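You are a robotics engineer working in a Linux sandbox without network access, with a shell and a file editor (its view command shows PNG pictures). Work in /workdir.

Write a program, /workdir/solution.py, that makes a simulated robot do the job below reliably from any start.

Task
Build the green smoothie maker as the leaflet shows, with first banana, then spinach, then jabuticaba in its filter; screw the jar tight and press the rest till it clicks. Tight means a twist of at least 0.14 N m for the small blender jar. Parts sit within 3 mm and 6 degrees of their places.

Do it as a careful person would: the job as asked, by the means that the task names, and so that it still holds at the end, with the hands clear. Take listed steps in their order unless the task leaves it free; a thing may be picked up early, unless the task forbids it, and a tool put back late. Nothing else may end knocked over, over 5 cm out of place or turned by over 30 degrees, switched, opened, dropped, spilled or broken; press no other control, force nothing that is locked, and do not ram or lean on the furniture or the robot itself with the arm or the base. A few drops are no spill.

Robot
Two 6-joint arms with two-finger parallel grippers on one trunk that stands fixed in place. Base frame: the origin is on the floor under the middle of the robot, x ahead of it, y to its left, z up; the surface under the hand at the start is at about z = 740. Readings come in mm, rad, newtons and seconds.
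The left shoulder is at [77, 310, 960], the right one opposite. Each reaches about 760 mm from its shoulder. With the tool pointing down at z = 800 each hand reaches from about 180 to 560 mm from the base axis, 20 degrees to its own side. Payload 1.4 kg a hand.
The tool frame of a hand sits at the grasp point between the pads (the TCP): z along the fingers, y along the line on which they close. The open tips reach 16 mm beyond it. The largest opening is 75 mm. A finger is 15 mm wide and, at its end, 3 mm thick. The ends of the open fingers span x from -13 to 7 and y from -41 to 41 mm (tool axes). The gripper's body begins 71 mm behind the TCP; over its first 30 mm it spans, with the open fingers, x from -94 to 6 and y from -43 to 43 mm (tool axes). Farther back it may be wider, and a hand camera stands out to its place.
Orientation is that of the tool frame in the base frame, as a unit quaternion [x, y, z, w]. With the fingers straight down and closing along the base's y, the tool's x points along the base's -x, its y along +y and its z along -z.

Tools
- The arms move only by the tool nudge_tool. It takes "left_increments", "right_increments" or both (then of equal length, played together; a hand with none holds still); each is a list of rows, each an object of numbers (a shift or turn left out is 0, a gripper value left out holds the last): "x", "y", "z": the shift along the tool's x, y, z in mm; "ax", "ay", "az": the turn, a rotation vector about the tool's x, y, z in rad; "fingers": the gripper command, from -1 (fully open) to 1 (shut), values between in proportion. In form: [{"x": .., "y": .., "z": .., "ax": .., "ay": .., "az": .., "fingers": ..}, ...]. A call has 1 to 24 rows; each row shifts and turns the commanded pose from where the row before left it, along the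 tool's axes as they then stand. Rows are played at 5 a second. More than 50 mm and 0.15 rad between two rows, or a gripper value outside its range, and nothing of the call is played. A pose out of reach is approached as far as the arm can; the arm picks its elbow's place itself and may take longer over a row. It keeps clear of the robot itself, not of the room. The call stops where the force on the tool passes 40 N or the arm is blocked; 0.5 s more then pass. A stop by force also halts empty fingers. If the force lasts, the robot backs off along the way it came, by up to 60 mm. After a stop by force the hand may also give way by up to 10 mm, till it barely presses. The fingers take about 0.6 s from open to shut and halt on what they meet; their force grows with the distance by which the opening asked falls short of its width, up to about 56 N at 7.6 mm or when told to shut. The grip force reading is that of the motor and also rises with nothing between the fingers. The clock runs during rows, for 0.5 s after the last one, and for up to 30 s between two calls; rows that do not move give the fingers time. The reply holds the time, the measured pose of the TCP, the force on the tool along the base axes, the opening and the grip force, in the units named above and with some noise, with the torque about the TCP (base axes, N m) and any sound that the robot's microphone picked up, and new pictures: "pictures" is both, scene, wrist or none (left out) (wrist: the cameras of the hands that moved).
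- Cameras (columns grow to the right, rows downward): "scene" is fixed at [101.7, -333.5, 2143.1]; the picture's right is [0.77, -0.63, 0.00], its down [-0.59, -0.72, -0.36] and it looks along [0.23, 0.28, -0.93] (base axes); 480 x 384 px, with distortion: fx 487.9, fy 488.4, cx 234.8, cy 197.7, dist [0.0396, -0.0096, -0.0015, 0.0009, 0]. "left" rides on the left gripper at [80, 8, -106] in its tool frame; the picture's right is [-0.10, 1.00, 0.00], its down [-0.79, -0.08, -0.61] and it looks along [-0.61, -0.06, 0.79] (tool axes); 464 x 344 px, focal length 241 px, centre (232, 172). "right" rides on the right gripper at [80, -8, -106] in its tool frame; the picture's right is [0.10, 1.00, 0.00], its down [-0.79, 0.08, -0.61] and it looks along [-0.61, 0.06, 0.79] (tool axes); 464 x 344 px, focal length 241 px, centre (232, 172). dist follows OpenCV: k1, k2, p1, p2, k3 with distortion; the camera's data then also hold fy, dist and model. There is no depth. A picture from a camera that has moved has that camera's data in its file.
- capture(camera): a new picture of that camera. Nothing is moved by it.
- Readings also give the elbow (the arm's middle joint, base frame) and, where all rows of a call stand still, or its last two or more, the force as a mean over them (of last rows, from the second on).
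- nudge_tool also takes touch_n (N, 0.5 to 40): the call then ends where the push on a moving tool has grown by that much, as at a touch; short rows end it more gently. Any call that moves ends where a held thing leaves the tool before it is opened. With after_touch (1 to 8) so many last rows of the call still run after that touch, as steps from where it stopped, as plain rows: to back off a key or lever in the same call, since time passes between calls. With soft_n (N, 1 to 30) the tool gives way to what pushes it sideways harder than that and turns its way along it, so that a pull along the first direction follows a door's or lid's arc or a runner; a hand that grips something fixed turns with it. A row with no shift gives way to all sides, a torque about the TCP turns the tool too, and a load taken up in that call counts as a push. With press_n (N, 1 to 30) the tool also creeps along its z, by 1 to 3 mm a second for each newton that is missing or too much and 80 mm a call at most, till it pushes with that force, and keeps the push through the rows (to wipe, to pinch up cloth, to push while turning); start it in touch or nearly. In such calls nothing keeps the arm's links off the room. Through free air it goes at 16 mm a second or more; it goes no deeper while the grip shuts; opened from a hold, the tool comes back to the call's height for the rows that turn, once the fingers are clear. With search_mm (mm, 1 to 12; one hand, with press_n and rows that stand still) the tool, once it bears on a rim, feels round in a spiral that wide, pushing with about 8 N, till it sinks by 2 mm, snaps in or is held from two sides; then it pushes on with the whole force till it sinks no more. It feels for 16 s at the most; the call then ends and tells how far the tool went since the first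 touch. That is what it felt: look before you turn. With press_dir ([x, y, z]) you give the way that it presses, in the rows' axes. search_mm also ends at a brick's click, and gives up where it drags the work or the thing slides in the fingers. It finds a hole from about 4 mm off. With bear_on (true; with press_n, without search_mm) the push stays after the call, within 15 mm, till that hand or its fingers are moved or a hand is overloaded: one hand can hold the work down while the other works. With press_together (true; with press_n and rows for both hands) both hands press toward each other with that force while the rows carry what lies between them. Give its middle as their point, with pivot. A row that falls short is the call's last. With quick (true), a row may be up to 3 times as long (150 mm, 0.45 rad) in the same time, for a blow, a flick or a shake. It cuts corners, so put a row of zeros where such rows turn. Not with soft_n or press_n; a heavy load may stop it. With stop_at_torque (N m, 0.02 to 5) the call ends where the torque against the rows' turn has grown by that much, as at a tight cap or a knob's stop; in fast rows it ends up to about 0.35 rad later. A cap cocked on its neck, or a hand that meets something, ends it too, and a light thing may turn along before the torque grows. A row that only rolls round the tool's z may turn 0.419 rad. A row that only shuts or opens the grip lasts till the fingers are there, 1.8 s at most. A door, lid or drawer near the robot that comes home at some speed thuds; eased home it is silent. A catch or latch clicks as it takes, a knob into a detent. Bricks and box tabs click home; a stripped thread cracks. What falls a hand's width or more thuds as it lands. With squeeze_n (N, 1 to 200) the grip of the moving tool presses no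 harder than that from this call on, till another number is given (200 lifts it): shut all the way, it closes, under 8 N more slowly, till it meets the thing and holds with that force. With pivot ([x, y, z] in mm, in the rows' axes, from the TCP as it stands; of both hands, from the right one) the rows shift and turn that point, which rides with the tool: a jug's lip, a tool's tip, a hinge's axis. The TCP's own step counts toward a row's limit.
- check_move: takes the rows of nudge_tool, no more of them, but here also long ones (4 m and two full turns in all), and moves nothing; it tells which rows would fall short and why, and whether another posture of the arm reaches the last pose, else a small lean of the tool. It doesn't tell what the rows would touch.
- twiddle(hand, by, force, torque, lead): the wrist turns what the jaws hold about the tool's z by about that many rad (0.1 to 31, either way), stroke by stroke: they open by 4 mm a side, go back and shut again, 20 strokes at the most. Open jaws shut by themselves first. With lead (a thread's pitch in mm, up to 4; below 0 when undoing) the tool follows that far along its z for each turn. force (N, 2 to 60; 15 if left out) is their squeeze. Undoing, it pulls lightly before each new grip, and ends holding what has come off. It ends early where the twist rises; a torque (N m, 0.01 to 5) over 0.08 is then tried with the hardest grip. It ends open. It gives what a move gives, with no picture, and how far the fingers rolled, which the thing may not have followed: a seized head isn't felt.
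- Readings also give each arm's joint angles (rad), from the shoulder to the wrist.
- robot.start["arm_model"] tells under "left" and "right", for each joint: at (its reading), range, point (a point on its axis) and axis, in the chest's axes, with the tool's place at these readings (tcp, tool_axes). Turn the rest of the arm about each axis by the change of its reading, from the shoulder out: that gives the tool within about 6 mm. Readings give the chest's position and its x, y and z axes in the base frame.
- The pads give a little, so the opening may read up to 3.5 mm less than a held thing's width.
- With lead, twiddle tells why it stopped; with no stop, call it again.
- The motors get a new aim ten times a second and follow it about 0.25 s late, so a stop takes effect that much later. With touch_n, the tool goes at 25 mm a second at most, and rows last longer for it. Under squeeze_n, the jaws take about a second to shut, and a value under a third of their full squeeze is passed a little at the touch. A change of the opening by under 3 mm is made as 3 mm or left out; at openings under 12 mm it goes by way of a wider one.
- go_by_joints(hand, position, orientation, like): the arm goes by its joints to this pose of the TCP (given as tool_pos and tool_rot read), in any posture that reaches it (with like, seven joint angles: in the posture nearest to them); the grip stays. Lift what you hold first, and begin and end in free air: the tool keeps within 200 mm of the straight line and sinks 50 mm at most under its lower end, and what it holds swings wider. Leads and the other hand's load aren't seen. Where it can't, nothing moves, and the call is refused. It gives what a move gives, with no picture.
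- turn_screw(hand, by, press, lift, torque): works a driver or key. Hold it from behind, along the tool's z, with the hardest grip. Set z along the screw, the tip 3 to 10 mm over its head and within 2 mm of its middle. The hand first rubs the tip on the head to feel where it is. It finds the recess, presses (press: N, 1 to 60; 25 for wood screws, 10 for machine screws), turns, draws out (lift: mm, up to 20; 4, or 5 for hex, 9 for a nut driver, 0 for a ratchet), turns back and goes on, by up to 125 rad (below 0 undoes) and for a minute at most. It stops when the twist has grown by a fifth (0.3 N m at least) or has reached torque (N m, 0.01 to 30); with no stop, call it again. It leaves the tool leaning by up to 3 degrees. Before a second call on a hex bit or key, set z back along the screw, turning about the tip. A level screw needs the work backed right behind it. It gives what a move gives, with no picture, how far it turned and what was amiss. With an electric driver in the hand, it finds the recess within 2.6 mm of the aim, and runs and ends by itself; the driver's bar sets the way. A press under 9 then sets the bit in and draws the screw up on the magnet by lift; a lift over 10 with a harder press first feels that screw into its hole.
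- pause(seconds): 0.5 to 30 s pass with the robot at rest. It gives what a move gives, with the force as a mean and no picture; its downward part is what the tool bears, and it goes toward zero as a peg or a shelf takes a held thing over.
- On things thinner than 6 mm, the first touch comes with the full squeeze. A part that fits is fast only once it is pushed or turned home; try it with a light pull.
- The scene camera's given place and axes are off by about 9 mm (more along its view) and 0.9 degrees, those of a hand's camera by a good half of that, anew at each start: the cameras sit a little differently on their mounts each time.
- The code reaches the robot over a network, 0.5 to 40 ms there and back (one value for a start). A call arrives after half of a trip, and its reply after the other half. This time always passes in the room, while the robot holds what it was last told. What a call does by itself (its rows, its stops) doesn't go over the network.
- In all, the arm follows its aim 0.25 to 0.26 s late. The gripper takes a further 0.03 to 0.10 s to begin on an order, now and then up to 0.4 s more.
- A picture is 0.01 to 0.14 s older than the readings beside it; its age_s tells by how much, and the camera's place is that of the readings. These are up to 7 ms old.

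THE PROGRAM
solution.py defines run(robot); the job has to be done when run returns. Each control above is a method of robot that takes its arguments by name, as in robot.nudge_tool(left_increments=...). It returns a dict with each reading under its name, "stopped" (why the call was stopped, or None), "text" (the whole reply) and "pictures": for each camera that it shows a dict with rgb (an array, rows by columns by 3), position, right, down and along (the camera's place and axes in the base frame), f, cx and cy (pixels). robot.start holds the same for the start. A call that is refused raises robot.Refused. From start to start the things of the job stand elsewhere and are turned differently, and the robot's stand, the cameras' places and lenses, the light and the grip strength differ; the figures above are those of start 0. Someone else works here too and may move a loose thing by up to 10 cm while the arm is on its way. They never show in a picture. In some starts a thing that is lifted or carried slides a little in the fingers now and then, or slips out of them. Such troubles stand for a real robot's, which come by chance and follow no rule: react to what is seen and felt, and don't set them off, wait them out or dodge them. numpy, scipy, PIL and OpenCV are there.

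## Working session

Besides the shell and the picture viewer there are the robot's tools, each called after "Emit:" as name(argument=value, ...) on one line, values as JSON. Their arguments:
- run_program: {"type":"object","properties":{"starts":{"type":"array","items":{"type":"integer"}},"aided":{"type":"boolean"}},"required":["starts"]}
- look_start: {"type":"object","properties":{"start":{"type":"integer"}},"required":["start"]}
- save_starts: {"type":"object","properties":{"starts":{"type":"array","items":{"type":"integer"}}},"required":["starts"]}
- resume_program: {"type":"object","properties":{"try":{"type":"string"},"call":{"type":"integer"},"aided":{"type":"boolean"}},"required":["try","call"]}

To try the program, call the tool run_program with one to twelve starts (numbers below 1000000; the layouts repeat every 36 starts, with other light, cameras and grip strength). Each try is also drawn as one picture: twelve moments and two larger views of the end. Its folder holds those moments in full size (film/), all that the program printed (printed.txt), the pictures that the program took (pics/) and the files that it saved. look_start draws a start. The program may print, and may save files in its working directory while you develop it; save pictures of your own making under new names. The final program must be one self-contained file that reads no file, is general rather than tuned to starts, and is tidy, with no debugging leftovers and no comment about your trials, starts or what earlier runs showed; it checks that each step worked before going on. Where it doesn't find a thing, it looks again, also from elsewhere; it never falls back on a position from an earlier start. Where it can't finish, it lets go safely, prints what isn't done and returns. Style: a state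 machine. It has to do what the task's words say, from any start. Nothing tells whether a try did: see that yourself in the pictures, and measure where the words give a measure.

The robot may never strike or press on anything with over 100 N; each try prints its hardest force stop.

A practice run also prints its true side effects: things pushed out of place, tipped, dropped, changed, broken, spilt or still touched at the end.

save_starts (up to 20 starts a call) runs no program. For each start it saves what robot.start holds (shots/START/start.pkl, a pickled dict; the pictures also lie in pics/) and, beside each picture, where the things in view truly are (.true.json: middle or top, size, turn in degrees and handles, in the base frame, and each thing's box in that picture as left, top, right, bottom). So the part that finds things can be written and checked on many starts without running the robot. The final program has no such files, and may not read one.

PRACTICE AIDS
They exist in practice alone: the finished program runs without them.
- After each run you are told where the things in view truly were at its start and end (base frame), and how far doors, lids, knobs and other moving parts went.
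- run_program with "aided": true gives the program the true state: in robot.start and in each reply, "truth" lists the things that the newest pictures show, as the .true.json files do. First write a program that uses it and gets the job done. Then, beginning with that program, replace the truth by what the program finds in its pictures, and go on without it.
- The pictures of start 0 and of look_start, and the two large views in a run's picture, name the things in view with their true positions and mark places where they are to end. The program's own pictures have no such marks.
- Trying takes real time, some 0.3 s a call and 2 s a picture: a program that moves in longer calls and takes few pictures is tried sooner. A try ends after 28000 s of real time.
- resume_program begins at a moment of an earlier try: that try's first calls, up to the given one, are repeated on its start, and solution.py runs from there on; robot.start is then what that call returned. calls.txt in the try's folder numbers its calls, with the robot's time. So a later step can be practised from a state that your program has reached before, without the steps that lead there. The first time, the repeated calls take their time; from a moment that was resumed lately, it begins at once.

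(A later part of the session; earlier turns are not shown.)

```bash
cd /workdir && cat src/c_vision.py
```

```text
# ---------------------------------------------------------------- pictures

# One finger's outline as its camera sees it: tool x, distance from the gripping face, tool z.
FINGER = np.array([(-47.1, 1.4, -38), (-31.7, 0.8, -18), (-14.5, -0.2, 2), (-2.8, -0.3, 14.5), (6.9, 0, 15.2),
                   (7.5, 2.3, 15), (7.9, 4.7, 0), (7.9, 6.9, -12), (8.3, 10.5, -22), (8.4, 18, -40)])
FINGER_ROOT = np.array([(8, 28, -66), (8, -2, -66), (-70, -2, -66)])
PALM = np.array([(8, -70, -57), (8, 70, -57), (8, 70, -100), (8, -70, -100)])
BODY = np.array(list(product((8, -80), (-45, 45), (-66, -170))))

# Weights on log(red / green), log(blue / green) and log(brightness): a clear border of the colour is a step of 1.
HUES = {"black": (0, 0, -2.5), "blue": (-2, 2, 0), "red": (2.5, 0, 0), "orange": (2, -2, 0), "yellow": (-5, -7, 0),
        "green": (-3, -2, -0.5), "purple": (2.5, 2.5, -0.5), "white": (-7, 7, 0), "glass": (-9, 9, 0), "bare": (2.5, 0, 0)}

# The ranges of the same three values within each colour, the first two counted from the grey of the gripper.
TINTS = {"black": ((-0.35, 0.15), (-0.25, 0.25), (0, 4.45)), "blue": ((-0.8, -0.2), (0.25, 0.9), (0, 6)),
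         "red": ((0.6, 1.3), (-0.35, 0.25), (0, 6)), "orange": ((0.3, 0.7), (-1.1, -0.4), (0, 6)),
         "yellow": ((-0.08, 0.22), (-0.6, -0.22), (4.2, 6)), "green": ((-0.5, -0.13), (-0.8, -0.3), (0, 4.6)),
         "purple": ((0.13, 0.45), (0, 0.35), (0, 4.5)), "white": ((-0.2, 0.12), (-0.17, 0.25), (4.3, 6)),
         "metal": ((-0.2, 0.12), (-0.17, 0.25), (4.2, 6)), "glass": ((-0.15, 0.1), (-0.22, 0.1), (4.5, 6))}


def sample(image, spots):
    spots = spots.astype(np.float32)
    return cv2.remap(image, spots[..., 0], spots[..., 1], cv2.INTER_LINEAR, borderMode=cv2.BORDER_REPLICATE)


def blurred(image, width):
    return cv2.GaussianBlur(image, (0, 0), width)


def gradient(image):
    return [cv2.Sobel(image, cv2.CV_32F, 1 - k, k) / 8 for k in (0, 1)]


def peak_offsets(steps, strength, score):
    """Per row, where the strength peaks at the best-scored step, between the steps."""
    rows, best = np.arange(len(score)), score[:, 1:-1].argmax(1) + 1
    before, at, after = (strength[rows, best + k] for k in (-1, 0, 1))
    between = np.clip(0.5 * (before - after) / np.minimum(before - 2 * at + after, -1e-6), -0.5, 0.5)
    return steps[best] + between * (steps[1] - steps[0]), best


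class Picture:
    """A hand camera's picture, prepared for finding edges. Points are given in the camera's frame."""

    def __init__(self, data):
        self.focal, self.centre = data["f"], np.array([data["cx"], data["cy"]])
        axes = Rotation.from_matrix(np.array([data["right"], data["down"], data["along"]]).T).as_matrix()
        self.given_pose = pose_of(axes, data["position"])
        self.rgb = blurred(data["rgb"].astype(np.float32), 0.6)
        self.rgb *= 120 / np.percentile(self.rgb[:200].mean(2), 70)
        logs = np.log(blurred(self.rgb, 0.7) + 8)
        self.logs = np.dstack([logs[..., 0] - logs[..., 1], logs[..., 2] - logs[..., 1], logs.max(2)])
        self.covered = np.zeros(self.rgb.shape[:2], bool)
        self.fields = {}

    def project(self, points):
        return points[..., :2] / np.maximum(points[..., 2:], 1) * self.focal + self.centre

    def normals(self, points, across):
        """The ways across the edges, in the picture."""
        rays = unit(points)
        return unit((across - rays * (across * rays).sum(1, keepdims=True))[:, :2])

    def slopes(self, points, normals, about=0):
        """How each point's picture moves along its normal with a shift, and with a turn about a point."""
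        push = np.c_[normals, -(normals * points[:, :2]).sum(1) / points[:, 2]] * self.focal / points[:, 2:]
        return np.c_[push, np.cross(points - about, push)]

    def shows(self, spots):
        """Which spots lie in the picture and beside the gripper."""
        height, width = self.covered.shape
        column, row = np.clip(spots[..., 0], 0, width - 1), np.clip(spots[..., 1], 0, height - 1)
        inside = (column > 2) & (column < width - 3) & (row > 2) & (row < height - 3)
        return inside & ~self.covered[row.astype(int), column.astype(int)]

    def cover_gripper(self, pose, opening, body):
        """Leaves out what a gripper at this pose before the camera hides."""
        mask = np.zeros(self.covered.shape, np.uint8)
        pieces = [body]
        for sign in (1, -1):
            for piece in (FINGER[1:8], np.vstack([FINGER[[0, 1, 7, 8, 9]], FINGER_ROOT])):
                pieces.append((piece + (0, opening / 2, 0)) * (1, sign, 1))
        for piece in pieces:
            corners = carry(pose, piece)
            if corners[:, 2].min() > 15:
                cv2.fillConvexPoly(mask, cv2.convexHull(self.project(corners).round().astype(np.int32)), 1)
        self.covered |= cv2.dilate(mask, np.ones((7, 7), np.uint8)) > 0

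    def hue(self, colour):
        return self.logs @ np.float32(HUES[colour])

    def tinted(self, points, colour):
        """The share of the points that have about this colour, among those that the picture shows."""
        spots = self.project(points)
        grey = np.median(self.logs[-22:, 180:290], (0, 1)) * (1, 1, 0)
        values, (low, high) = sample(self.logs, spots[None])[0] - grey, np.transpose(TINTS[colour])
        shown = self.shows(spots)
        return ((values > low - 0.04) & (values < high + 0.04)).all(1)[shown].sum() / max(shown.sum(), 1)

    def darkening(self, earlier, points):
        """By what share the blue light from these points has dropped since an earlier picture from the same place."""
        drop = np.log((earlier.rgb[..., 2] + 8) / (self.rgb[..., 2] + 8))
        return sample(drop, self.project(points)[None]).mean() - np.median(drop[:200])

    def field(self, colour):
        """Per pixel, the way out of the colour; without a colour, the way across any edge, at twice its angle."""
        if colour not in self.fields:
            if colour:
                field = -3.2 * np.dstack(gradient(blurred(self.hue(colour), 0.7)))
            else:
                right, down = gradient(np.sqrt(self.rgb + 4))
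                field = np.dstack([(right ** 2 - down ** 2).sum(2), 2 * (right * down).sum(2)]) / 0.15
            field = field / np.sqrt(0.25 + (field ** 2).sum(2, keepdims=True))
            self.fields[colour] = blurred(field * ~self.covered[..., None], 0.9)
        return self.fields[colour]

    def match(self, spots, normals, outward, colour):
        """How well edges with these normals lie at each set of spots, from 0 to about 1."""
        doubled = np.c_[normals[:, 0] ** 2 - normals[:, 1] ** 2, 2 * normals[:, 0] * normals[:, 1]]
        shown = self.shows(spots)
        total = 0.5 * ((sample(self.field(None), spots) * doubled).sum(2) * shown).sum(1)
        if outward.any():
            along = (sample(self.field(colour), spots[:, outward]) * normals[outward]).sum(2)
            total += (along * shown[:, outward]).sum(1)
        weights = 0.5 + outward
        return total / (0.7 * shown @ weights + 0.3 * weights.sum())

    def nearest_edges(self, spots, normals, outward, colour, reach):
        """How far along its normal from each spot an edge lies, and how clear that edge is (0 to 1)."""
        steps = np.arange(-reach - 0.5, reach + 0.6, 0.5)
        beside = np.c_[-normals[:, 1], normals[:, 0]][:, None]

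        def step_in(image, span):
            return sum(sign * sample(image, spots[:, None] + k * beside + normals[:, None] * (steps[:, None] - sign * span))
                       for k in (-1, 0, 1) for sign in (1, -1)) / 3

        strength = np.linalg.norm(step_in(self.rgb, 0.6), axis=-1) / 12
        level = sample(self.rgb, spots[:, None] + normals[:, None] * steps[:, None]).mean(2)
        clear = np.clip((strength * np.sqrt(120 / (level + 10)) - 0.25) / 0.6, 0, 1)
        score = np.tanh(strength / 1.5)
        if outward.any():
            fall = step_in(self.hue(colour), 2.5 if colour == "glass" else 1.5)[outward]
            if colour == "glass":
                strength[outward], clear[outward], score[outward] = fall, 1, 1
            least = 0.6 if colour == "white" else 0
            clear[outward] *= np.clip((fall - 0.15) / 0.35, least, 1)
            score[outward] *= np.maximum(np.tanh(fall), least)
        clear *= (strength >= np.roll(strength, 1, 1)) & (strength > np.roll(strength, -1, 1))
        offsets, best = peak_offsets(steps, strength, score * (clear > 0) * np.exp(-0.5 * (steps / (0.7 * reach)) ** 2))
        return offsets, clear[np.arange(len(best)), best]


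def fit_mount(pictures, mount, opening):
    """Where the camera truly sits on the tool, from the open fingers' outlines."""
    share = (np.arange(7)[:, None, None] + 0.5) / 7
    along = np.tile(np.diff(FINGER, axis=0), (7, 1))
    points = (FINGER[:-1] + share * np.diff(FINGER, axis=0)).reshape(-1, 3) + (0, opening / 2, 0)
    points = carry(inverse(mount), np.vstack([points, points * (1, -1, 1)]))
    along = np.vstack([along, -along * (1, -1, 1)]) @ mount[:3, :3]
    lens, light = pictures[0], np.mean([np.sqrt(p.rgb.mean(2) + 4) for p in pictures], 0)
    normals = lens.normals(points, np.cross(along, points))
    shifts = np.array(list(product(np.arange(-15, 15.1, 1.5), repeat=3)))
    spots = lens.project(points + shifts[:, None])
    steps = sample(light, spots + 2 * normals) - sample(light, spots - 2 * normals)
    error = np.r_[shifts[np.minimum(steps, 2.5).sum(1).argmax()], 0, 0, 0]
    prior = np.diag(1 / np.r_[[4.0] * 3, [0.008] * 3] ** 2)
    for reach in (4, 3, 3, 2, 2, 1.5):
        moved = carry(pose_of(turn(error[3:]), error[:3]), points)
        normals, steps = lens.normals(moved, np.cross(along, moved)), np.arange(-reach - 0.5, reach + 0.6, 0.5)
        line = lens.project(moved)[:, None] + normals[:, None] * steps[:, None]
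        strength = sample(light, line + 0.5 * normals[:, None]) - sample(light, line - 0.5 * normals[:, None])
        offsets, _ = peak_offsets(steps, strength, strength)
        weights = (strength.max(1) > 0.25) / (1 + (4 * offsets / reach) ** 2)
        slopes = lens.slopes(moved, normals)
        weighted = slopes.T * weights / 0.5
        error += np.linalg.solve(weighted @ slopes + prior, weighted @ offsets - prior @ error)
    return mount @ inverse(pose_of(turn(error[3:]), error[:3]))
```

```bash
cd /workdir && cat src/d_belief.py
```

```text
# ---------------------------------------------------------------- where things are

LIMB_ERRORS = 27
ERRORS = LIMB_ERRORS * len(SIDES) + 6 * len(SHAPES)
SIZE_ERROR = 0.15
EDGE_ERROR = 0.0015     # rad
PALE_SHARES = {"glass": (0.24, 0.32), "white": (0.28, 0.45), "metal": (0.33, 0.5)}


def spread(flat, up=None, tilt=0.0):
    """Standard deviations of a pose: sideways, upward, and of its tilt in degrees."""
    return np.r_[flat, flat, flat if up is None else up, np.radians([tilt, tilt, tilt])]


class Part:
    """A part, placed in the frame of what carries it: the room (None), the base or a hand."""

    def __init__(self, name, slot):
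        self.name, self.shape, self.slot = name, SHAPES[name], slot
        self.carrier, self.local = None, None
        # The shares of its edges that have to fit where it is expected, and anywhere else.
        self.least_share, self.clear_share = PALE_SHARES.get(self.shape.colour, (0.36, 0.52))
        self.pale = self.shape.colour in PALE_SHARES

    @property
    def found(self):
        return self.local is not None

    @property
    def frame(self):
        return self.carrier.pose if self.carrier else np.eye(4)

    @property
    def pose(self):
        return self.frame @ self.local

    @property
    def foot(self):
        return self.pose[:3, 3]

    @property
    def yaw(self):
        """The bearing of its x axis, on which the jar has its handle."""
        return bearing(self.pose[:3, 0])

    @yaw.setter
    def yaw(self, yaw):
        self.local = self.local @ pose_of(turn((yaw - self.yaw) * UP))

    @property
    def axes(self):
        """Ahead, left and up along its own axis, in its carrier's frame."""
        up = self.local[:3, 2]
        ahead = unit(np.cross((0, 1, 0), up))
        return np.c_[ahead, np.cross(up, ahead), up]

    @property
    def held(self):
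        return isinstance(self.carrier, Limb)

    @property
    def size_error(self):
        """The outline of glass is vague, and rubber gives in a grip."""
        if self.shape.rubber and self.held:
            return 2.0
        return 1.0 if self.shape.colour == "glass" else SIZE_ERROR

    def motion(self):
        """The twist that each of the estimate's errors gives this part."""
        motion = self.carrier.motion() if self.carrier else np.zeros((6, ERRORS))
        motion[:, self.slot] = twist_at(self.foot, self.frame[:3, :3])
        return motion

    def correct(self, change):
        if self.found:
            self.local = displaced(self.local, change)


class Limb:
    """An arm's readings and their errors: each joint's offset, slope and play, the tool's seat and the arm's shift."""
    OFFSET = np.radians([1, 1, 1, 3.5, 3.5, 3.5])
    SLOPE = np.full(6, 0.01)
    PLAY = np.radians([0.05, 0.04, 0.04, 0.08, 0.06, 0.06])
    BACKLASH = np.array([0.0019, 0, 0, 0, 0, 0])
    TIP_ERROR = 4.0

    def __init__(self, side, start, slot):
        self.side, self.slot = side, slot
        self.chain = Chain(start["arm_model"][side], np.array(start["chest position"]))
        self.errors = np.zeros(LIMB_ERRORS)
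        self.offset, self.slope, self.play, self.seat, self.shift = np.split(self.errors, [6, 12, 18, 24])
        self.angles = self.chain.home
        self.read(start)
        self.mount = inverse(self.reading) @ Picture(start["pictures"][side]).given_pose

    def read(self, reply):
        self.reading = pose_of(Rotation.from_quat(reply[self.side + "_tool_rot"]).as_matrix(),
                               reply[self.side + "_tool_pos"])
        self.motors = np.array(reply[self.side + "_joint angles"])[Chain.JOINTS]
        self.angles = np.clip(self.angles, self.motors - self.BACKLASH, self.motors + self.BACKLASH)
        self.opening = reply[self.side + "_grip_width"]
        self.force = np.array(reply[self.side + "_ft_force"])
        self.torque = np.array(reply[self.side + "_wrist_torque"])

    def error(self, angles):
        return self.offset + self.play + self.slope * (angles - self.chain.home)

    @property
    def tool(self):
        """The true tool in the frame of the chain's last link."""
        return inverse(self.chain.forward(self.motors)[0]) @ self.reading @ displaced(np.eye(4), self.seat)

    @property
    def pose(self):
        return shifted(self.chain.forward(self.angles + self.error(self.angles))[0] @ self.tool, self.shift)

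    @property
    def camera(self):
        return self.pose @ self.mount

    def motion(self):
        pose, points, axes = self.chain.forward(self.angles + self.error(self.angles))
        joints = np.c_[np.cross(points + self.shift, axes), axes].T
        motion = np.zeros((6, ERRORS))
        motion[:, self.slot] = np.c_[joints, joints * (self.angles - self.chain.home), joints,
                                     twist_at(pose[:3, 3] + self.shift, pose[:3, :3]), np.eye(6, 3)]
        return motion

    def correct(self, change):
        self.errors += change

    def first_doubt(self):
        """The errors are large, but together they leave the tool's position about right."""
        tip = np.linalg.solve(twist_at(self.pose[:3, 3]), self.motion()[:, self.slot])[:3] / self.TIP_ERROR
        deviations = np.r_[self.OFFSET, self.SLOPE, self.PLAY, spread(1.2, tilt=0.3), 30, 30, 30]
        return np.linalg.inv(np.diag(deviations ** -2.0) + tip.T @ tip)


def visible_edges(shape, pose, others=()):
    """The edges that the other shapes do not hide, with the shape at this pose before the camera."""
    points, across, outward = shape.edges(inverse(pose)[:3, 3])
    points, across = carry(pose, points), across @ pose[:3, :3].T
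    free = points[:, 2] > 40
    for other, place in [*others, (shape, pose)]:
        free &= ~hidden_by(other.skin, place, points)
        if other.colour == shape.colour:
            outward &= ~hidden_by(other.own, place, 2 * (points + 1.5 * across))
    return points[free], across[free], outward[free] & (shape.colour in HUES)


@dataclass
class Sighting:
    """A part fitted to a picture: the change to its pose before the camera, and the share of its edges that fit."""
    change: np.ndarray
    information: np.ndarray
    share: float = 0.0


class Belief:
    """The parts' poses and the arms' errors, with their joint uncertainty (a Kalman filter)."""

    def __init__(self, limbs):
        self.limbs = limbs
        first = LIMB_ERRORS * len(limbs)
        self.parts = {name: Part(name, slice(first + 6 * i, first + 6 * i + 6)) for i, name in enumerate(SHAPES)}
        self.doubt = block_diag(*(limb.first_doubt() for limb in limbs), np.zeros((ERRORS - first, ERRORS - first)))
        self.unsnapped = False      # a catch has yet to click, or was heard to pop open again

    def put(self, part, pose, deviations, carrier=None):
        """Starts the part's estimate anew, at a pose in its carrier's frame."""
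        part.carrier, part.local = carrier, pose
        self.doubt[part.slot], self.doubt[:, part.slot] = 0, 0
        self.loosen(part, deviations)

    def loosen(self, part, deviations):
        """Allows for the part having shifted along its axes, and tipped about its foot or about the fingers."""
        up = part.local[:3, 2]
        twist = twist_at(-up * (part.local[:3, 3] @ up) * part.held, part.axes)
        self.doubt[part.slot, part.slot] += twist @ np.diag(np.square(deviations)) @ twist.T

    def note_move(self, limb, turned):
        """A joint's play is taken up anew whenever it turns."""
        kept = np.exp(-np.abs(turned) / 0.01)
        offset, play = (np.arange(6) + limb.slot.start + k for k in (0, 12))
        limb.play *= kept
        self.doubt[play] *= kept[:, None]
        self.doubt[:, play] *= kept
        self.doubt[play, play] += (1 - kept ** 2) * limb.PLAY ** 2
        self.doubt[offset, offset] += (0.003 * turned) ** 2

    def before(self, view, part):
        """The part's pose before the camera, how it depends on the errors, and the doubt about it."""
        camera = view.camera
        pose = inverse(camera) @ part.pose
        slopes = np.linalg.solve(twist_at(part.foot, camera[:3, :3]), part.motion() - view.motion())
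        lever = pose[:3, 2] * part.shape.height / 2
        middle, noise = pose[:3, 3] + lever, np.diag(spread(0.2, tilt=0.5) ** 2)
        size_error = np.hypot(part.size_error, EDGE_ERROR * np.linalg.norm(middle))
        noise[:3, :3] += np.outer(middle, middle) * (size_error / part.shape.radius) ** 2
        doubt = slopes @ self.doubt @ slopes.T + twist_at(lever) @ noise @ twist_at(lever).T
        return pose, slopes, doubt

    def neighbours(self, view, part):
        """The shapes and poses, before the camera, of the parts that lie about the same way."""
        to_camera = inverse(view.camera)
        way = unit(carry(to_camera @ part.pose, part.shape.height / 2 * UP))
        others = [(other.shape, to_camera @ other.pose) for other in self.parts.values() if other.found and other is not part]
        return [(shape, pose) for shape, pose in others
                if np.linalg.norm(np.cross(carry(pose, shape.height / 2 * UP), way)) < 170]

    def shown_share(self, view, part):
        """How much of the part's outline the picture should show."""
        pose = inverse(view.camera) @ part.pose
        if pose[2, 3] < 0 or np.linalg.norm(pose[:3, 3]) > 600:
            return 0.0
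        points = visible_edges(part.shape, pose, self.neighbours(view, part))[0]
        return view.picture.shows(view.picture.project(points)).sum() / max(len(visible_edges(part.shape, pose)[0]), 1)

    def rough_fit(self, picture, shape, pose, doubt, others):
        """The change, among those that the doubt allows, that lays the most edges on the picture's."""
        points, across, outward = (a[::2] for a in visible_edges(shape, pose, others))
        if len(points) < 8:
            return np.zeros(6), 0.0
        normals = picture.normals(points, across)
        root = np.linalg.cholesky(doubt)
        moves = picture.slopes(points, normals, pose[:3, 3]) @ root
        sizes, ways = np.linalg.eigh(moves.T @ moves / len(points))
        counts, pitch = np.full(6, ERRORS), 1.3
        while np.prod(2.0 * counts + 1) > 20000:
            counts, pitch = (3.2 * np.sqrt(np.abs(sizes)) / pitch + 0.3).astype(int), pitch * 1.1
        grid = np.stack(np.meshgrid(*[np.arange(-n, n + 1) * 3.2 / (n + 0.5) for n in counts]), -1).reshape(-1, 6)
        grid = grid[(grid ** 2).sum(1) < 3.6 ** 2]
        changes = (grid @ (root @ ways).T).astype(np.float32)
        levers = np.cross(np.eye(3)[:, None], points - pose[:3, 3]).astype(np.float32)
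        moved = points.astype(np.float32) + changes[:, None, :3] + np.tensordot(changes[:, 3:], levers, 1)
        scores = picture.match(picture.project(moved), normals, outward, shape.colour)
        best = (scores - 0.004 * (grid ** 2).sum(1)).argmax()
        return changes[best].astype(float), scores[best]

    def fit(self, view, part, beside=1000.0):
        """Fits the part to the picture, near where it is believed to be and at most about so far beside that."""
        pose, _, doubt = self.before(view, part)
        picture, others, prior, ray = view.picture, self.neighbours(view, part), np.linalg.inv(doubt), unit(pose[:3, 3])
        narrowed = np.linalg.inv(prior + np.pad(np.eye(3) - np.outer(ray, ray), (0, 3)) * (3 / beside) ** 2)
        change, score = self.rough_fit(picture, part.shape, pose, narrowed, others)
        share, information = 0.0, np.zeros((6, 6))
        for reach in (4, 3, 3, 2, 2, 1.5) if score > 0.1 else ():
            place = displaced(pose, change)
            points, across, outward = visible_edges(part.shape, place, others)
            seen = picture.shows(picture.project(points))
            if seen.sum() < 20:
                return Sighting(change, information)
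            points, across, outward = points[seen], across[seen], outward[seen]
            normals = picture.normals(points, across)
            offsets, clear = picture.nearest_edges(picture.project(points), normals, outward, part.shape.colour, reach)
            worth = np.where(outward, 1, 0.4)
            weights = worth * clear / (1 + (offsets / (0.25 * reach + 0.3)) ** 2) ** 2
            slopes = picture.slopes(points, normals, place[:3, 3])
            information = 2 * slopes.T * weights @ slopes
            change = change + np.linalg.solve(information + prior, 2 * slopes.T * weights @ offsets - prior @ change)
            share = weights.sum() / worth.sum()
        return Sighting(change, information, share)

    def accept(self, view, part, sighting):
        """Corrects all estimates by a sighting."""
        pose, slopes, doubt = self.before(view, part)
        gain = self.doubt @ slopes.T @ np.linalg.inv(doubt)
        goal, miss = displaced(pose, slopes @ gain @ sighting.change), sighting.change
        for _ in range(3):
            for thing in [*self.limbs, *self.parts.values()]:
                thing.correct(gain[thing.slot] @ miss)
            miss = change_between(inverse(view.camera) @ part.pose, goal)
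        self.doubt -= gain @ (doubt - np.linalg.inv(np.linalg.inv(doubt) + sighting.information)) @ gain.T
        self.doubt = (self.doubt + self.doubt.T) / 2

    def sight(self, view, part, leeway=3.0):
        """Tells whether the part is seen, and then corrects the estimates. It may have moved by about the leeway."""
        if not part.found or self.shown_share(view, part) < 0.2:
            return False
        sighting, doubt = self.fit(view, part), self.doubt.copy()
        if leeway:
            self.loosen(part, spread(leeway, tilt=leeway if part.carrier else 0.3))
            farther = self.fit(view, part)
            if farther.share > max(sighting.share + 0.1, part.clear_share):
                sighting = farther
            else:
                self.doubt = doubt
        if sighting.share > part.least_share:
            self.accept(view, part, sighting)
        return sighting.share > part.least_share

    def likely_places(self, view, shape):
        """The few places on the table at which the picture looks most like the shape."""
        picture, to_camera, finds = view.picture, inverse(view.camera), []
        shifts = np.array([(x, y, 0) for x, y in product(np.arange(-24, 25, 2), repeat=2)])
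        for x, y in product(range(200, 760, 50), range(-550, 560, 50)):
            pose = to_camera @ pose_of(position=(x, y, shape.rests_at))
            if np.linalg.norm(pose[:3, 3]) < 560 and picture.shows(picture.project(carry(pose, shape.height / 2 * UP))):
                points, across, outward = (a[::2] for a in visible_edges(shape, pose))
                if len(points) > 8:
                    spots = picture.project(points + (shifts @ pose[:3, :3].T)[:, None])
                    scores = picture.match(spots, picture.normals(points, across), outward, shape.colour)
                    finds.append((scores.max(), shifts[scores.argmax()] + (x, y, shape.rests_at)))
        return [place for score, place in sorted(finds, key=lambda find: -find[0])[:4] if score > 0.15]

    def evidence(self, view, part):
        """How much the picture speaks for the part lying about where it was put; below 0 it speaks against."""
        if self.shown_share(view, part) < 0.45:
            return 0.0
        sighting = self.fit(view, part, beside=15)
        pose = displaced(inverse(view.camera) @ part.pose, sighting.change)
        points, across, _ = visible_edges(part.shape, pose, self.neighbours(view, part))
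        tinted = view.picture.tinted(points - 2.5 * across, part.shape.colour) if sighting.share else 0
        return sighting.share * min(1, tinted / 0.4) - part.least_share

    def search(self, views, part, height_doubt):
        """Seeks the part all over the table. Tells whether it was found; if not, its estimate stays."""
        before, finds = (part.carrier, part.local, self.doubt.copy()), []
        others = [other for other in self.parts.values() if other.found and not other.carrier and other is not part]
        for place in [place for view in views for place in self.likely_places(view, part.shape)]:
            if (all(np.linalg.norm((other.foot - place)[:2]) > 0.7 * (other.shape.radius + part.shape.radius) for other in others)
                    and all(np.linalg.norm(tried - place) > 8 for _, tried in finds)):
                self.put(part, pose_of(position=place), spread(100, height_doubt, 0.3))
                finds.append(([self.evidence(view, part) for view in views], place))
        votes, place = max(finds, key=lambda find: sum(find[0]), default=([], None))
        if sum(votes) < part.clear_share - part.least_share:
            part.carrier, part.local, self.doubt = before
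            return False
        self.put(part, pose_of(position=place), spread(100, height_doubt, 0.3))
        for vote, view in sorted(zip(votes, views), key=lambda pair: -pair[0]):
            if vote > 0:
                self.accept(view, part, self.fit(view, part, beside=15))
        return True

    def find_bearing(self, views, part, rods, near=0.0, within=np.pi):
        """The bearing at which the pictures show these rods on the part."""
        bearings = near + np.arange(-within, within, 0.03)
        scores, shifts = np.zeros(len(bearings)), np.array(list(product((-1, 0, 1), repeat=2)))[:, None]
        for view in views:
            picture, pose = view.picture, inverse(view.camera) @ pose_of(position=part.foot)
            others = self.neighbours(view, part) + [(part.shape, pose)]
            for (i, angle), (shape, place) in product(enumerate(bearings), rods):
                points, across, outward = visible_edges(shape, pose @ pose_of(turn(angle * UP)) @ place, others)
                if len(points) > 8:
                    spots, normals = picture.project(points) + shifts, picture.normals(points, across)
                    scores[i] += picture.match(spots, normals, outward, shape.colour).max()
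        return bearings[np.convolve(scores, (1, 2, 1), "same").argmax()]
```

```bash
cd /workdir && cat src/e_arm.py
```

```text
# ---------------------------------------------------------------- moving an arm

STILL = [{}, {}]
OPEN = 75.0
SHOULDER_RADIUS = 62.0
CAMERA_TILT = 37.7                      # degrees between a hand camera's axis and the fingers
TIP = np.array([2.0, 0.0, 12.0])        # the middle of the fingertips, in the tool's frame
CORNER = np.array([7.0, 0.0, 15.2])     # their lowest corner when the tool leans

# Balls (tool x, y, z and radius) that fill the camera with its stalk, the gripper's body and the wrist.
HAND = np.array([(80, 0, -106, 22), (40, 0, -115, 14), (-44, 0, -125, 42), (-44, 0, -175, 42), (-44, 0, -225, 42)]
                + [(x, y, -84, 16) for x in (-8, -44, -80) for y in (-38, 0, 38)], float)
# The same for a finger, with y counted from its gripping face.
FINGER_BALLS = ((2, 1.5, 11, 4), (-2, 3, -5, 7), (-10, 4, -25, 12), (-25, 6, -50, 18))


class Trouble(Exception):
    """Something did not go as it should."""


def fingers_for(opening):
    return float(np.clip(1 - 2 * opening / OPEN, -1, 1))


def between(start, goal, share):
    return displaced(start, share * change_between(start, goal))


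def fingertips_at(point, yaw, pitch, aside=0.0, ahead=0.0, flare=0.0):
    """The tool pose with the fingertips as low as the point, and so far to its left and ahead of it.

    The flare (rad) suits the fingers to a wall beside the point that widens upward.
    """
    axes = turn(-np.sign(aside) * flare * heading(yaw)) @ leaning(yaw, pitch)
    point = point + aside * heading(yaw + np.pi / 2) + ahead * heading(yaw)
    return pose_of(axes, point - axes @ TIP * (1, 1, 0) - axes @ CORNER * UP)


def rows_along(poses, times):
    """Rows for nudge_tool that ease along the poses, which take these times (in rows) to reach."""
    count = int(times[-1] + 2.5)
    speeds = np.minimum(np.minimum(np.arange(count) + 1, count - np.arange(count)), 3)
    marks = np.interp(np.cumsum(speeds) / speeds.sum() * times[-1], times, np.arange(len(poses))) * (1 - 1e-9)
    stops = poses[:1] + [between(poses[int(mark)], poses[int(mark) + 1], mark % 1) for mark in marks]
    steps = [change_between(np.eye(4), inverse(start) @ goal) for start, goal in zip(stops, stops[1:])]
    return [dict(zip(("x", "y", "z", "ax", "ay", "az"), step.tolist())) for step in steps]


class Arm(Limb):
    """An arm that is sent to true poses, and exerts forces by bending its soft joints."""
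    STICTION = np.array([3, 8, 5, 5, 6, 4]) / 1000                         # rad by which a joint trails its aim
    STIFFNESS = np.array([80, 80, 80, 12, 12, 12]) * 1000.0                # N mm per rad
    FLEX = np.array([0.1, 0.065, 0.16, 0, 0, 0])                           # share by which the links give as well

    def __init__(self, robot, side, slot):
        super().__init__(side, robot.start, slot)
        self.robot, self.belief, self.picture = robot, None, None
        self.lag, self.effort = np.zeros(6), np.zeros(3)

    def nudge(self, rows, **options):
        for first in range(0, len(rows), 24):
            reply = self.robot.nudge_tool(**{self.side + "_increments": rows[first:first + 24]}, **options)
            for limb in self.belief.limbs:
                before = limb.angles
                limb.read(reply)
                self.belief.note_move(limb, limb.angles - before)
            for sound in re.findall("click|snap|pop", reply.get("heard", "")):
                self.belief.unsnapped = sound == "pop"
            stopped = reply["stopped"] or next((reply[key] for key in reply if "out of reach" in key), None)
            if stopped:
                self.note_aim(self.motors, np.zeros(3))
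                raise Trouble(f"the {self.side} arm fell short: {stopped}")

    def angles_for(self, goal, near=None):
        """The joint readings at which the tool truly stands at the goal, and by how much it misses that."""
        near = self.angles if near is None else near
        link = shifted(goal, -self.shift) @ inverse(self.tool)
        angles, miss = self.chain.solve(link, near + self.error(near), self.error(near))
        return angles - self.error(angles - self.error(near)), miss

    def reaches(self, goal, elbow=0.75):
        """Whether the goal is in reach, with the elbow bent by at least so much."""
        angles, miss = self.angles_for(goal)
        return miss < 0.5 and angles[2] > elbow and (np.abs(angles[:, None] - self.chain.limits) > 0.06).all()

    def toward(self, point, aside=0.0):
        """The yaw at which this arm faces the point, or a place so far to the left of it."""
        way = point - self.chain.points[0]
        return bearing(way) + aside / np.linalg.norm(way[:2])

    def lead(self, angles, force):
        """How far the motors' aim has to lead these joint angles for the tool to exert this force."""
        pose, points, axes = self.chain.forward(angles)
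        return np.cross(axes, pose[:3, 3] - points) @ force / self.STIFFNESS

    @property
    def aim(self):
        return self.angles + self.lag + self.lead(self.angles, self.effort)

    def note_aim(self, aim, effort):
        self.lag, self.effort = aim - self.angles - self.lead(self.angles, effort), effort

    def rows_for(self, aims, pace):
        """The rows that lead the motors' aim along these joint angles, by at most pace mm a row."""
        poses = [self.chain.forward(angles)[0] for angles in aims]
        steps = np.array([change_between(*pair) for pair in zip(poses, poses[1:])])
        lengths = np.c_[np.linalg.norm(steps[:, :3], axis=1), 300 * np.linalg.norm(steps[:, 3:], axis=1),
                        280 * np.abs(np.diff(aims, axis=0))]
        return rows_along(poses, np.r_[0, np.cumsum(lengths.max(1) + 1e-3)] / pace)

    def follow(self, way, pace, opening=None):
        """Moves the joints through these readings."""
        lag, aims = self.lag, [self.aim]
        for angles, ahead in zip([self.angles, *way], way):
            lag = np.clip(lag + 4 * (ahead - angles), -self.STICTION, self.STICTION)
            aims += [at + lag + self.lead(at, self.effort) for at in (angles, ahead)]
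        rows = self.rows_for(aims, pace)
        if opening is not None:
            rows[0]["fingers"] = fingers_for(opening)
        self.nudge(rows + STILL)
        if np.abs(aims[-1] - aims[0]).max() > 0.12 and pace > 6:
            self.come_to_rest()
        self.note_aim(aims[-1], self.effort)
        self.lag = np.clip(self.lag, -self.STICTION, self.STICTION)

    def come_to_rest(self):
        for _ in range(5):
            before = self.angles
            self.nudge([{}])
            if np.abs(self.angles - before).max() < 0.01:
                break

    def way_through(self, goals):
        """The joint readings that lead the tool through these true poses, or None if they leave its reach."""
        way = [self.angles]
        for start, goal in zip((self.pose, *goals), goals):
            count = int(np.linalg.norm(change_between(start, goal) * np.repeat([1, 200], 3)) / 25) + 1
            for share in np.arange(1, count + 1) / count:
                angles, miss = self.angles_for(between(start, goal, share), way[-1])
                if miss > 10:
                    return None
                way.append(angles)
        return way[1:]

    def go(self, *goals, pace=35, opening=None):
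        way = self.way_through(goals)
        if way is None:
            raise Trouble(f"the {self.side} arm cannot reach {goals[-1][:3, 3].round()}")
        self.follow(way, pace, opening)

    def swing_wrist(self, point, shift):
        """Shifts a point that rides with the tool by so much, as seen from above, by the wrist's two bends alone."""
        _, points, axes = self.chain.forward(self.angles + self.error(self.angles))
        slopes = np.cross(axes, point - self.shift - points)[3:5, :2]
        turns = np.linalg.solve(slopes.T, shift)
        turns *= np.abs(turns) * np.linalg.norm(slopes, axis=1) > 0.4
        self.follow([self.angles + np.r_[0, 0, 0, np.clip(turns, -0.025, 0.025), 0]], pace=4)

    def settle(self, point, goal, slack=0.7):
        """Brings a point that rides with the tool onto a goal a little below it.

        The big joints stick and slip by millimetres, so the wrist makes up for a small miss sideways.
        """
        local = carry(inverse(self.pose), point)
        for attempt in range(11):
            point = carry(self.pose, local)
            miss = goal - point
            aside = np.linalg.norm(miss[:2])
            if (aside > 4 or miss[2] > 2.5) and attempt < 5:
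                self.go(shifted(self.pose, miss + 3 * UP), pace=4)
            elif aside > slack and attempt < 8:
                self.swing_wrist(point, miss[:2])
            elif miss[2] < -1.3:
                self.go(shifted(self.pose, max(miss[2], -4) * UP), pace=3)
            else:
                break

    def settle_at(self, pose, slack=0.7):
        """Brings the fingertips to where they are at this pose."""
        self.settle(carry(self.pose, TIP), carry(pose, TIP), slack)

    def push(self, newtons, toward=None, along=(), pace=8):
        """Pushes down, or toward a point, till further notice. Meanwhile it may strain along some poses."""
        angles, aims = self.angles, [self.aim]
        for pose in along or [self.pose]:
            angles = self.angles_for(pose, angles)[0]
            force = newtons * (-UP if toward is None else unit(toward - pose[:3, 3]))
            aims.append(angles + self.lead(angles, force))
        self.nudge(self.rows_for(aims, pace) + STILL)
        self.note_aim(aims[-1], force)

    def press(self, newtons):
        """Presses straight down for a moment, from a light touch."""
        aims = np.linspace(self.aim, self.angles + self.lead(self.angles, -newtons * UP) * (1 + self.FLEX), 7)
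        pace = 1.4 * newtons
        self.nudge(self.rows_for(aims, pace) + 2 * STILL + self.rows_for(aims[::-1], pace) + STILL)
        self.note_aim(aims[0], self.effort)

    def twist_about(self, point):
        """The anticlockwise torque (N m) on the tool about the vertical through the point."""
        return (self.torque + np.cross(self.pose[:3, 3] - point, self.force) / 1000)[2]

    def set_fingers(self, opening, **options):
        self.nudge([{"fingers": fingers_for(opening)}] + STILL, **options)

    def look(self):
        """A view: this arm as it stands for a new picture. It shares all later corrections of the arm's errors."""
        self.picture = Picture(self.robot.capture(camera=self.side)["pictures"][self.side])
        for limb in self.belief.limbs:
            self.picture.cover_gripper(inverse(self.camera) @ limb.pose, limb.opening, PALM if limb is self else BODY)
        return copy(self)

    def clearance(self, pose, but=None):
        """How far the hand, with what it holds, would stay from the table, the shoulder and the other parts."""
        half = self.opening / 2
        balls = np.vstack([HAND, [(x, sign * (half + y), z, radius) for x, y, z, radius in FINGER_BALLS for sign in (1, -1)]])
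        for part in self.belief.parts.values():
            if part.carrier is self:
                balls = np.vstack([balls, np.pad(carry(part.local, part.shape.rims[::8]), ((0, 0), (0, 1)))])
        points, radii = carry(pose, balls[:, :3]), balls[:, 3]
        gaps = np.minimum(points[:, 2] - np.where(radii > 12, BOARD_Z, TABLE_Z - 5),
                          np.linalg.norm(points - self.chain.points[1], axis=1) - SHOULDER_RADIUS)
        for part in self.belief.parts.values():
            if part.found and part is not but and part.carrier is not self:
                foot = part.foot
                for radius, top in part.shape.bulk:
                    beyond = np.c_[np.linalg.norm(points[:, :2] - foot[:2], axis=1) - radius, points[:, 2] - foot[2] - top]
                    gaps = np.minimum(gaps, np.linalg.norm(np.maximum(beyond, 0), axis=1) + np.minimum(beyond.max(1), 0))
        return (gaps - radii).min()

    def leaned(self, pose, pivot, elbow=0.75):
        """The pose, with the fingers swung up about the pivot as far as it takes to bring it within reach."""
        poses = (turned_about(pivot, -np.radians(lean) * pose[:3, 1]) @ pose for lean in range(45))
        return next((p for p in poses if self.reaches(p, elbow)), pose)

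    def drawn_in(self, pose):
        """The pose, or the nearest one to it toward the shoulder that is in easy reach."""
        back = -heading(self.toward(pose[:3, 3]))
        return next((p for p in (shifted(pose, back * step) for step in range(0, 200, 15)) if self.reaches(p)), pose)

    def rise(self, height):
        """Lifts the fingertips straight up to this height."""
        tip = carry(self.pose, CORNER)
        lifts = np.linspace(0, max(height - tip[2], 0), 4)[1:, None] * UP
        self.go(*(self.leaned(shifted(self.pose, lift), tip + lift, 0.62) for lift in lifts), pace=10)

    def travel(self, goal, pace=35, opening=None):
        """Goes to a pose in free air by a way that is in reach and keeps clear of everything known."""
        start, ways = self.pose, []
        ends = [(self.clearance(pose), pose[:3, 3]) for pose in (start, goal)]
        for lift in (None, 0, 40, 90, 150, 220):
            height = max(start[2, 3], goal[2, 3]) + (lift or 0)
            vias = [] if lift is None else [self.drawn_in(shifted(p, UP * (height - p[2, 3]))) for p in (start, goal)]
            stops = [start, *vias, goal]
            if self.way_through(stops[1:]):
                poses = [between(a, b, share) for a, b in zip(stops, stops[1:]) for share in np.linspace(0, 1, 13)]
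                wanted = [min(40, *(gap + 0.4 * np.linalg.norm(p[:3, 3] - at) for gap, at in ends)) for p in poses]
                ways.append((max(want - self.clearance(p) for want, p in zip(wanted, poses)), stops[1:]))
                if ways[-1][0] < 3:
                    break
        lack, stops = min(ways, key=lambda way: way[0], default=(np.inf, None))
        if lack > 25:
            raise Trouble(f"the {self.side} arm has no free way to {goal[:3, 3].round()}")
        self.go(*stops, pace=pace, opening=opening)

    def vantage(self, target, distance, slant, swing=0.0, below=19):
        """A free pose in reach from which the camera has the target so many degrees below its axis.

        The slant is that of the line of sight, in degrees from straight down. The swing (rad) turns
        that line toward the robot's middle.
        """
        yaw = self.toward(target) + (swing if self.side == "right" else -swing)
        for turned, farther, flatter in product((0, 0.5, -0.5), (0, 40, -30), (0, -8, 8, -16, 16, -24, 24, -32, -40)):
            axes = leaning(yaw + turned, slant + flatter + below - CAMERA_TILT)
            eye = target - (distance + farther) * leaning(yaw + turned, slant + flatter)[:, 2]
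            pose = pose_of(axes, eye - axes @ self.mount[:3, 3])
            if self.reaches(pose) and self.clearance(pose) > 25:
                return pose
        return None
```

```bash
cd /workdir && sed -n 1,340p src/f_job.py
```

```text
# ---------------------------------------------------------------- the job

@dataclass(frozen=True)
class Step:
    """How a part is gripped and set in."""
    name: str
    low: float              # height of the fingertips over its foot
    width: float            # of what they pinch
    squeeze: float          # N
    mouth: float            # height of its foot over the base's deck where it is lined up,
    down: float             # where it is let go,
    seat: float             # and where it comes to rest
    wall: float = 0.0       # radius of the wall that is pinched, unless it is gripped across
    flare: float = 0.0      # rad by which that wall widens upward
    weight: float = 0.0     # N, where it bends the arm
    touch: float = 0.0      # N with which it is set down, unless it is let fall
    face: tuple = ()        # where to press for a catch to close: height over the deck, and the fingers' opening
    clicks: bool = False    # it has a catch of its own


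STEPS = (
    Step("clutch", 6, 23.5, 40, 16, 2, 0.4, touch=3, face=(17.4, 10), clicks=True),
    Step("pad", 1.5, 30.1, 14, 19, 19, 0, wall=34.2, face=(17.4, 10)),
    Step("collar", 27, 8.5, 50, 20, 7, 6, wall=45, touch=3, face=(22, 42), clicks=True),
    Step("impeller", 13.5, 12.7, 50, 54, 22, 22, touch=3, face=(44, 3)),
    Step("gasket", -1, 7.8, 12, 52, 52, 26, wall=35.8, face=(44, 3)),
    Step("jar", 134, 4.0, 200, 54, 35, 35, wall=47.4, flare=0.093, weight=3, touch=1.5),
    Step("filter", 129, 40.5, 30, 42, 30, 26),
    Step("banana", 27, 26.9, 3.5, 171, 152, 44),
    Step("spinach", 10, 27.6, 3.5, 171, 162, 83.5),
    Step("jabuticaba", 9, 25.5, 3.5, 171, 162, 112.5),
    Step("lid", 15, 46.7, 50, 187, 172.5, 172, touch=3, face=(185, 66), clicks=True),
    Step("cap", 17, 40.2, 50, 205, 187.5, 187, touch=3, face=(215, 20), clicks=True),
)
FRUIT = ("banana", "spinach", "jabuticaba")
BALLS = FRUIT[1:]
LANDMARKS = ("base", "collar", "pad", "jar", "filter", "lid")
SEARCH_ORDER = ("pad", "gasket", "clutch", *FRUIT[::-1], "base", "collar", "lid", "filter", "jar", "cap", "impeller")

# Rounds of poses (x, y, z, yaw, pitch) from which the left camera sees the table; the right one mirrors them.
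LOOKOUTS = (((330, 300, 1005, 0, 0), (430, 300, 980, 0, 8), (440, 120, 990, -0.4, 20), (320, 300, 935, 0, 45)),
            ((380, 400, 990, -0.5, 20), (380, 200, 990, 0.5, 20), (260, 200, 1000, -0.4, 0), (500, 300, 980, 0, 25)))

MOST_TRIES = 8          # for each part
CLICK_FORCES = (22, 26)     # N
THREAD_PITCH = 4.0
THREAD_TURN = 6.32      # rad till the jar is tight
STROKE = 1.05           # rad that the wrist turns the jar in one go
SWINGS = (-0.45, 0.35)  # rad by which a hand at the base may point beside its straight way there
SNUG, TIGHT = 0.2, 0.3  # N m over the twist of the free thread: the least that counts, and the aim
HOLD_FORCE = 9.0        # N
HANDLE_LIMIT = -2.85    # the bearing at which the jar's handle would meet the hand that holds the collar


class State(Enum):
    SURVEY = auto()     # find all parts
    LOCATE = auto()     # make sure of the next one
    SEEK = auto()       # find it anew
    GRASP = auto()
    CARRY = auto()
    INSERT = auto()
    RELEASE = auto()
    CHECK = auto()
    TAMP = auto()       # press it with the fingertips till it clicks
    LEVEL = auto()      # tap a rubber ring that hangs askew
    REGRIP = auto()     # take up any other part that does
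    SCREW = auto()
    TIGHTEN = auto()
    ADVANCE = auto()
    RECOVER = auto()
    PUT_BACK = auto()
    GIVE_UP = auto()
    FINISH = auto()
    END = auto()


class Job:
    """The state machine. Each state has a method of its name, which returns the next state.

    One arm, the worker, handles the part while the other one, the observer, watches from the side.
    """

    def __init__(self, robot):
        self.robot = robot
        self.arms = [Arm(robot, side, slice(i * LIMB_ERRORS, (i + 1) * LIMB_ERRORS)) for i, side in enumerate(SIDES)]
        self.belief = Belief(self.arms)
        for arm in self.arms:
            arm.belief = self.belief
        self.worker, self.observer = self.arms
        self.parts = self.belief.parts
        self.base = self.parts["base"]
        self.state, self.todo, self.tries = State.SURVEY, list(STEPS), 0
        self.yaw, self.pitch, self.aside, self.swing = 0.0, 0.0, 0.0, 0.0   # of the present grip
        self.origin = None                                  # where the part was taken from, and at what yaw
        self.sank, self.tamped = False, False
        self.knob, self.rim = 0.0, 49.4                     # the bearing of the base's knob; the radius of the jar's rim
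        self.screwed, self.free_twists = 0.0, []

    def run(self):
        while self.state is not State.END:
            try:
                self.state = getattr(self, self.state.name.lower())()
            except (Trouble, self.robot.Refused) as trouble:
                following = self.again(State.RECOVER, trouble)
                self.state = {State.GIVE_UP: State.FINISH, State.FINISH: State.END}.get(self.state, following)
        print(f"Not done: {', '.join(step.name for step in self.todo)}." if self.todo else "The smoothie maker is built.")

    def again(self, state, why):
        """Another try from this state, unless there have been too many."""
        print(f"{self.state.name.lower()}: {why}")
        self.tries += 1
        return state if self.tries <= MOST_TRIES else State.GIVE_UP

    @property
    def step(self):
        return self.todo[0]

    @property
    def part(self):
        return self.parts[self.step.name]

    @property
    def top(self):
        """The height over the deck of what is built so far."""
        return max(part.foot[2] + part.shape.height for part in self.parts.values()
                   if self.base in (part, part.carrier)) - self.base.foot[2]

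    def on_axis(self, height):
        return carry(self.base.pose, height * UP)

    def off_seat(self, height):
        """How far the part lies from having its foot at this height over the deck."""
        pivot = self.part.shape.pivot
        return carry(self.part.pose, pivot * UP) - self.on_axis(height + pivot)

    def seat(self, height, deviations):
        self.belief.put(self.part, pose_of(turn(self.part.yaw * UP), height * UP), deviations, self.base)

    def gripping(self):
        return 0.4 * self.step.width < self.worker.opening < self.step.width + 6

    # ------------------------------------------------------------ seeing

    def sight_loose(self, view, but=()):
        """The parts on the table that are seen where they should be, and those that are missed there."""
        shown = [part for part in map(self.parts.get, SEARCH_ORDER) if part.found and not part.carrier
                 and part not in but and self.belief.shown_share(view, part) > 0.45]
        seen = [part for part in shown if self.belief.sight(view, part)]
        return seen, [part for part in shown if part not in seen]

    def sight_landmarks(self, view, names=LANDMARKS[:2]):
        return any([self.belief.sight(view, part, 0 if part.carrier else 3) for part in map(self.parts.get, names)
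                    if self.base in (part, part.carrier) and part is not self.part])

    def watch(self, leeway=3):
        """Both cameras look at the assembly. Tells whether the part was seen, or is held too deep in the jar for that."""
        seen = deep = self.part.held and self.off_seat(self.top - 45)[2] < 0
        for arm in (self.observer, self.worker):
            view = arm.look()
            if not self.sight_landmarks(view) and arm is self.observer:
                raise Trouble("the base is not seen where it was")
            self.sight_landmarks(view, LANDMARKS[2:])
            seen |= self.belief.sight(view, self.part, 0 if deep else leeway)
        return seen

    def lookouts(self):
        return [[(arm, pose_of(leaning(sign * yaw, pitch), (x, sign * y, z)))
                 for arm, sign in zip(self.arms, (1, -1)) for x, y, z, yaw, pitch in poses] for poses in LOOKOUTS]

    def look_for(self, parts, rounds, height_doubt):
        """Looks from round after round of poses till all these parts are found. Tells whether they were."""
        views = []
        for posts in rounds:
            for arm, pose in posts:
                if parts and pose is not None and arm.reaches(pose, 0.62) and self.part.carrier is not arm:
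                    arm.travel(pose, opening=OPEN)
                    views.append(arm.look())
                    self.sight_loose(views[-1], but=parts)
                    parts = [part for part in parts if part.pale or not self.belief.search(views[-1:], part, height_doubt)]
            parts = [part for part in parts if not self.belief.search(views, part, height_doubt)]
        return not parts

    def find_anew(self, arm, part, height_doubt):
        """Looks for the part about its last place, and then all over the table."""
        near = [(arm, arm.vantage(part.foot + part.shape.height / 2 * UP, 330, slant, swing))
                for slant, swing in ((48, 0), (55, 0.5), (55, -0.5), (35, 0))] if part.found else []
        if not self.look_for([part], [near, *self.lookouts()], height_doubt):
            raise Trouble(f"the {part.name} is not to be found")

    def observe(self, elsewhere=False):
        """Brings the observer to its post, and makes sure of the base."""
        arm, height = self.observer, (self.step.mouth + self.part.shape.height) / 2
        distance, swing = (400, 0.45) if self.step.name == "jar" else (340 + 0.6 * self.step.wall, 0.25)
        for _ in range(3):
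            pose = arm.vantage(self.on_axis(height), distance, 62 - 8 * elsewhere, swing - 0.5 * elsewhere, below=12)
            if pose is None:
                raise Trouble(f"the {arm.side} arm has no place to watch the base from")
            if np.linalg.norm(pose[:3, 3] - arm.pose[:3, 3]) > 25:
                arm.travel(pose, opening=OPEN)
            view = arm.look()
            if self.sight_landmarks(view):
                return
            if not self.belief.search([view], self.base, 1.0):
                self.find_anew(arm, self.base, 1.0)
        raise Trouble("the base is not seen from the side")

    def look_twice(self):
        """A view of the assembly from each arm."""
        views = [arm.look() for arm in self.arms]
        for view in views:
            self.sight_landmarks(view)
        return views

    # ------------------------------------------------------------ picking up

    def survey(self):
        rounds = self.lookouts()
        for arm in self.arms:
            arm.go(next(pose for posted, pose in rounds[0] if posted is arm), opening=OPEN)
            pictures = [Picture(self.robot.start["pictures"][arm.side]), arm.look().picture]
            arm.mount = fit_mount(pictures, arm.mount, OPEN)
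        self.look_for([self.parts[name] for name in SEARCH_ORDER if not self.parts[name].found], rounds, 0.7)
        if not self.base.found:
            raise Trouble("the base is not to be found")
        return State.LOCATE

    def locate(self):
        part = self.part
        if not part.found:
            return self.again(State.SEEK, f"the {part.name} has not been seen yet")
        self.worker, self.observer = self.arms if part.foot[1] > 0 else self.arms[::-1]
        self.observe()
        if part.name == "jar":
            self.knob = self.belief.find_bearing(self.look_twice(), self.base, KNOB)
        middle, swing = part.foot + part.shape.height / 2 * UP, (0, 0, 0.4, -0.4)[self.tries % 4]
        pose = self.worker.vantage(middle, 235 + 0.6 * part.shape.height, 45, swing)
        if pose is None:
            raise Trouble(f"the {part.name} is out of reach")
        self.worker.travel(pose, opening=self.step.width + 20)
        view = self.worker.look()
        seen, missed = self.sight_loose(view)
        for other in missed:
            if not other.pale and other not in (part, self.base):
                self.belief.search([view], other, 4.0)
        if part not in seen:
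            return self.again(State.SEEK, f"the {part.name} is not where it was")
        if part.name == "jar":
            part.yaw = self.belief.find_bearing([view], part, HANDLE)
        return State.GRASP

    def seek(self):
        self.find_anew(self.worker, self.part, 5.0)
        return State.LOCATE

    def grip(self, point, yaw, pitch, aside):
        """The tool's pose on the part, with the fingertips as low as this point on its axis."""
        return fingertips_at(point, yaw, pitch, aside, 5.5 if self.step.flare else 0, self.step.flare)

    def over(self, gap):
        """The present grip, so far above the part."""
        point = carry(self.part.pose, self.step.low * UP) + gap * UP
        return self.worker.leaned(self.grip(point, self.yaw, self.pitch, self.aside), point, 0.62)

    def handle_turn(self):
        """By how much the jar has to be turned for its handle to end a quarter turn from the knob, as in the leaflet."""
        return wrapped(self.knob + np.pi / 2 + THREAD_TURN - self.part.yaw)

    def plan_grip(self):
        """Chooses a grip that is free here and leans far enough to reach the part's place on the base."""
        arm, step, part, grips = self.worker, self.step, self.part, []
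        point, is_jar = part.foot + step.low * UP, step.name == "jar"
        inner = step.wall if arm.side == "right" else -step.wall
        for aside in {inner, -inner}:
            here, there = (arm.toward(foot, aside) for foot in (part.foot, self.base.foot))
            extra = is_jar * wrapped(self.handle_turn() + here - there)
            swing = np.clip(extra / 2, *SWINGS)
            needed = 2 + next((pitch for pitch in range(22, 70, 2) if step.name in BALLS or all(
                arm.reaches(self.grip(self.on_axis(z + step.low), there + swing, pitch, aside))
                for z in (step.down, step.mouth))), 70)
            for less, turned in product(range(0, 21, 2), (0, 0.25, -0.25, 0.5, -0.5, 0.8, -0.8)):
                yaw = here + np.clip(swing - extra, -0.9, 0.9) + turned
                pose = self.grip(point, yaw, needed - less, aside)
                by_handle = is_jar and np.cos(part.yaw - yaw - np.sign(aside) * np.pi / 2) > 0.6
                if not by_handle and arm.reaches(pose) and arm.reaches(shifted(pose, 45 * UP)):
                    free = min(arm.clearance(pose, but=part), 10)
                    merit = free - less - 3 * abs(turned) - 4 * (aside != inner)
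                    grips += [(merit, yaw, needed - less, aside, swing)] * int(free > 0)
        if not grips:
            raise Trouble(f"there is no free grip on the {step.name}")
        self.yaw, self.pitch, self.aside, self.swing = max(grips)[1:]

    def take(self):
        """Shuts the fingers on the part, from just above it. They centre it between them."""
        arm, part, step = self.worker, self.part, self.step
        goal = self.over(0)
        arm.settle_at(goal, slack=1.0)
        miss = carry(inverse(arm.pose), goal[:3, 3]) * (1, 0, 1)
        arm.set_fingers(0, squeeze_n=step.squeeze)
        if not self.gripping():
            raise Trouble(f"the fingers closed to {arm.opening:.0f} mm on the {step.name}")
        upright = pose_of(turn(part.yaw * UP), carry(part.pose, step.low * UP) - step.low * UP)
        deviations = np.r_[1.5, 2 if part.shape.rubber else 0.7, 1.5, np.radians([0.7 if step.flare else 2, 3, 2])]
        self.belief.put(part, shifted(inverse(goal) @ upright, miss), deviations, arm)
        self.sank = False
        if step.weight:
            arm.push(-step.weight)

    def grasp(self):
        arm, part = self.worker, self.part
        self.plan_grip()
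        clear = part.shape.height - self.step.low + 10
        arm.travel(self.over(clear + 20), pace=25)
        seen = self.belief.sight(arm.look(), part)
        arm.go(self.over(clear), pace=10)
        if not (self.belief.sight(arm.look(), part) or seen):
            return self.again(State.SEEK, f"the {part.name} is not where it was")
        arm.go(self.over(3), pace=6)
        self.belief.sight(arm.look(), part)
        self.origin = part.foot, self.yaw
        self.take()
        arm.rise(part.foot[2] + self.step.low + 35)
        self.belief.sight(arm.look(), part)
        return State.CARRY

    # ------------------------------------------------------------ setting in

    def holding(self, foot, yaw, elbow=0.75):
        """The tool pose that holds the part upright with its foot at this point, or as nearly as the arm reaches."""
        part = self.part
        axes = turn(yaw * UP) @ part.axes.T
        return self.worker.leaned(pose_of(axes, foot - axes @ part.local[:3, 3]), foot + part.shape.pivot * UP, elbow)

    @property
    def yaw_at_base(self):
        return self.worker.toward(self.base.foot, self.aside) + self.swing

    def held_at(self, height):
        elbow = 0.75 if height > self.step.mouth + 12 or self.step.name in BALLS else 0.62
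```

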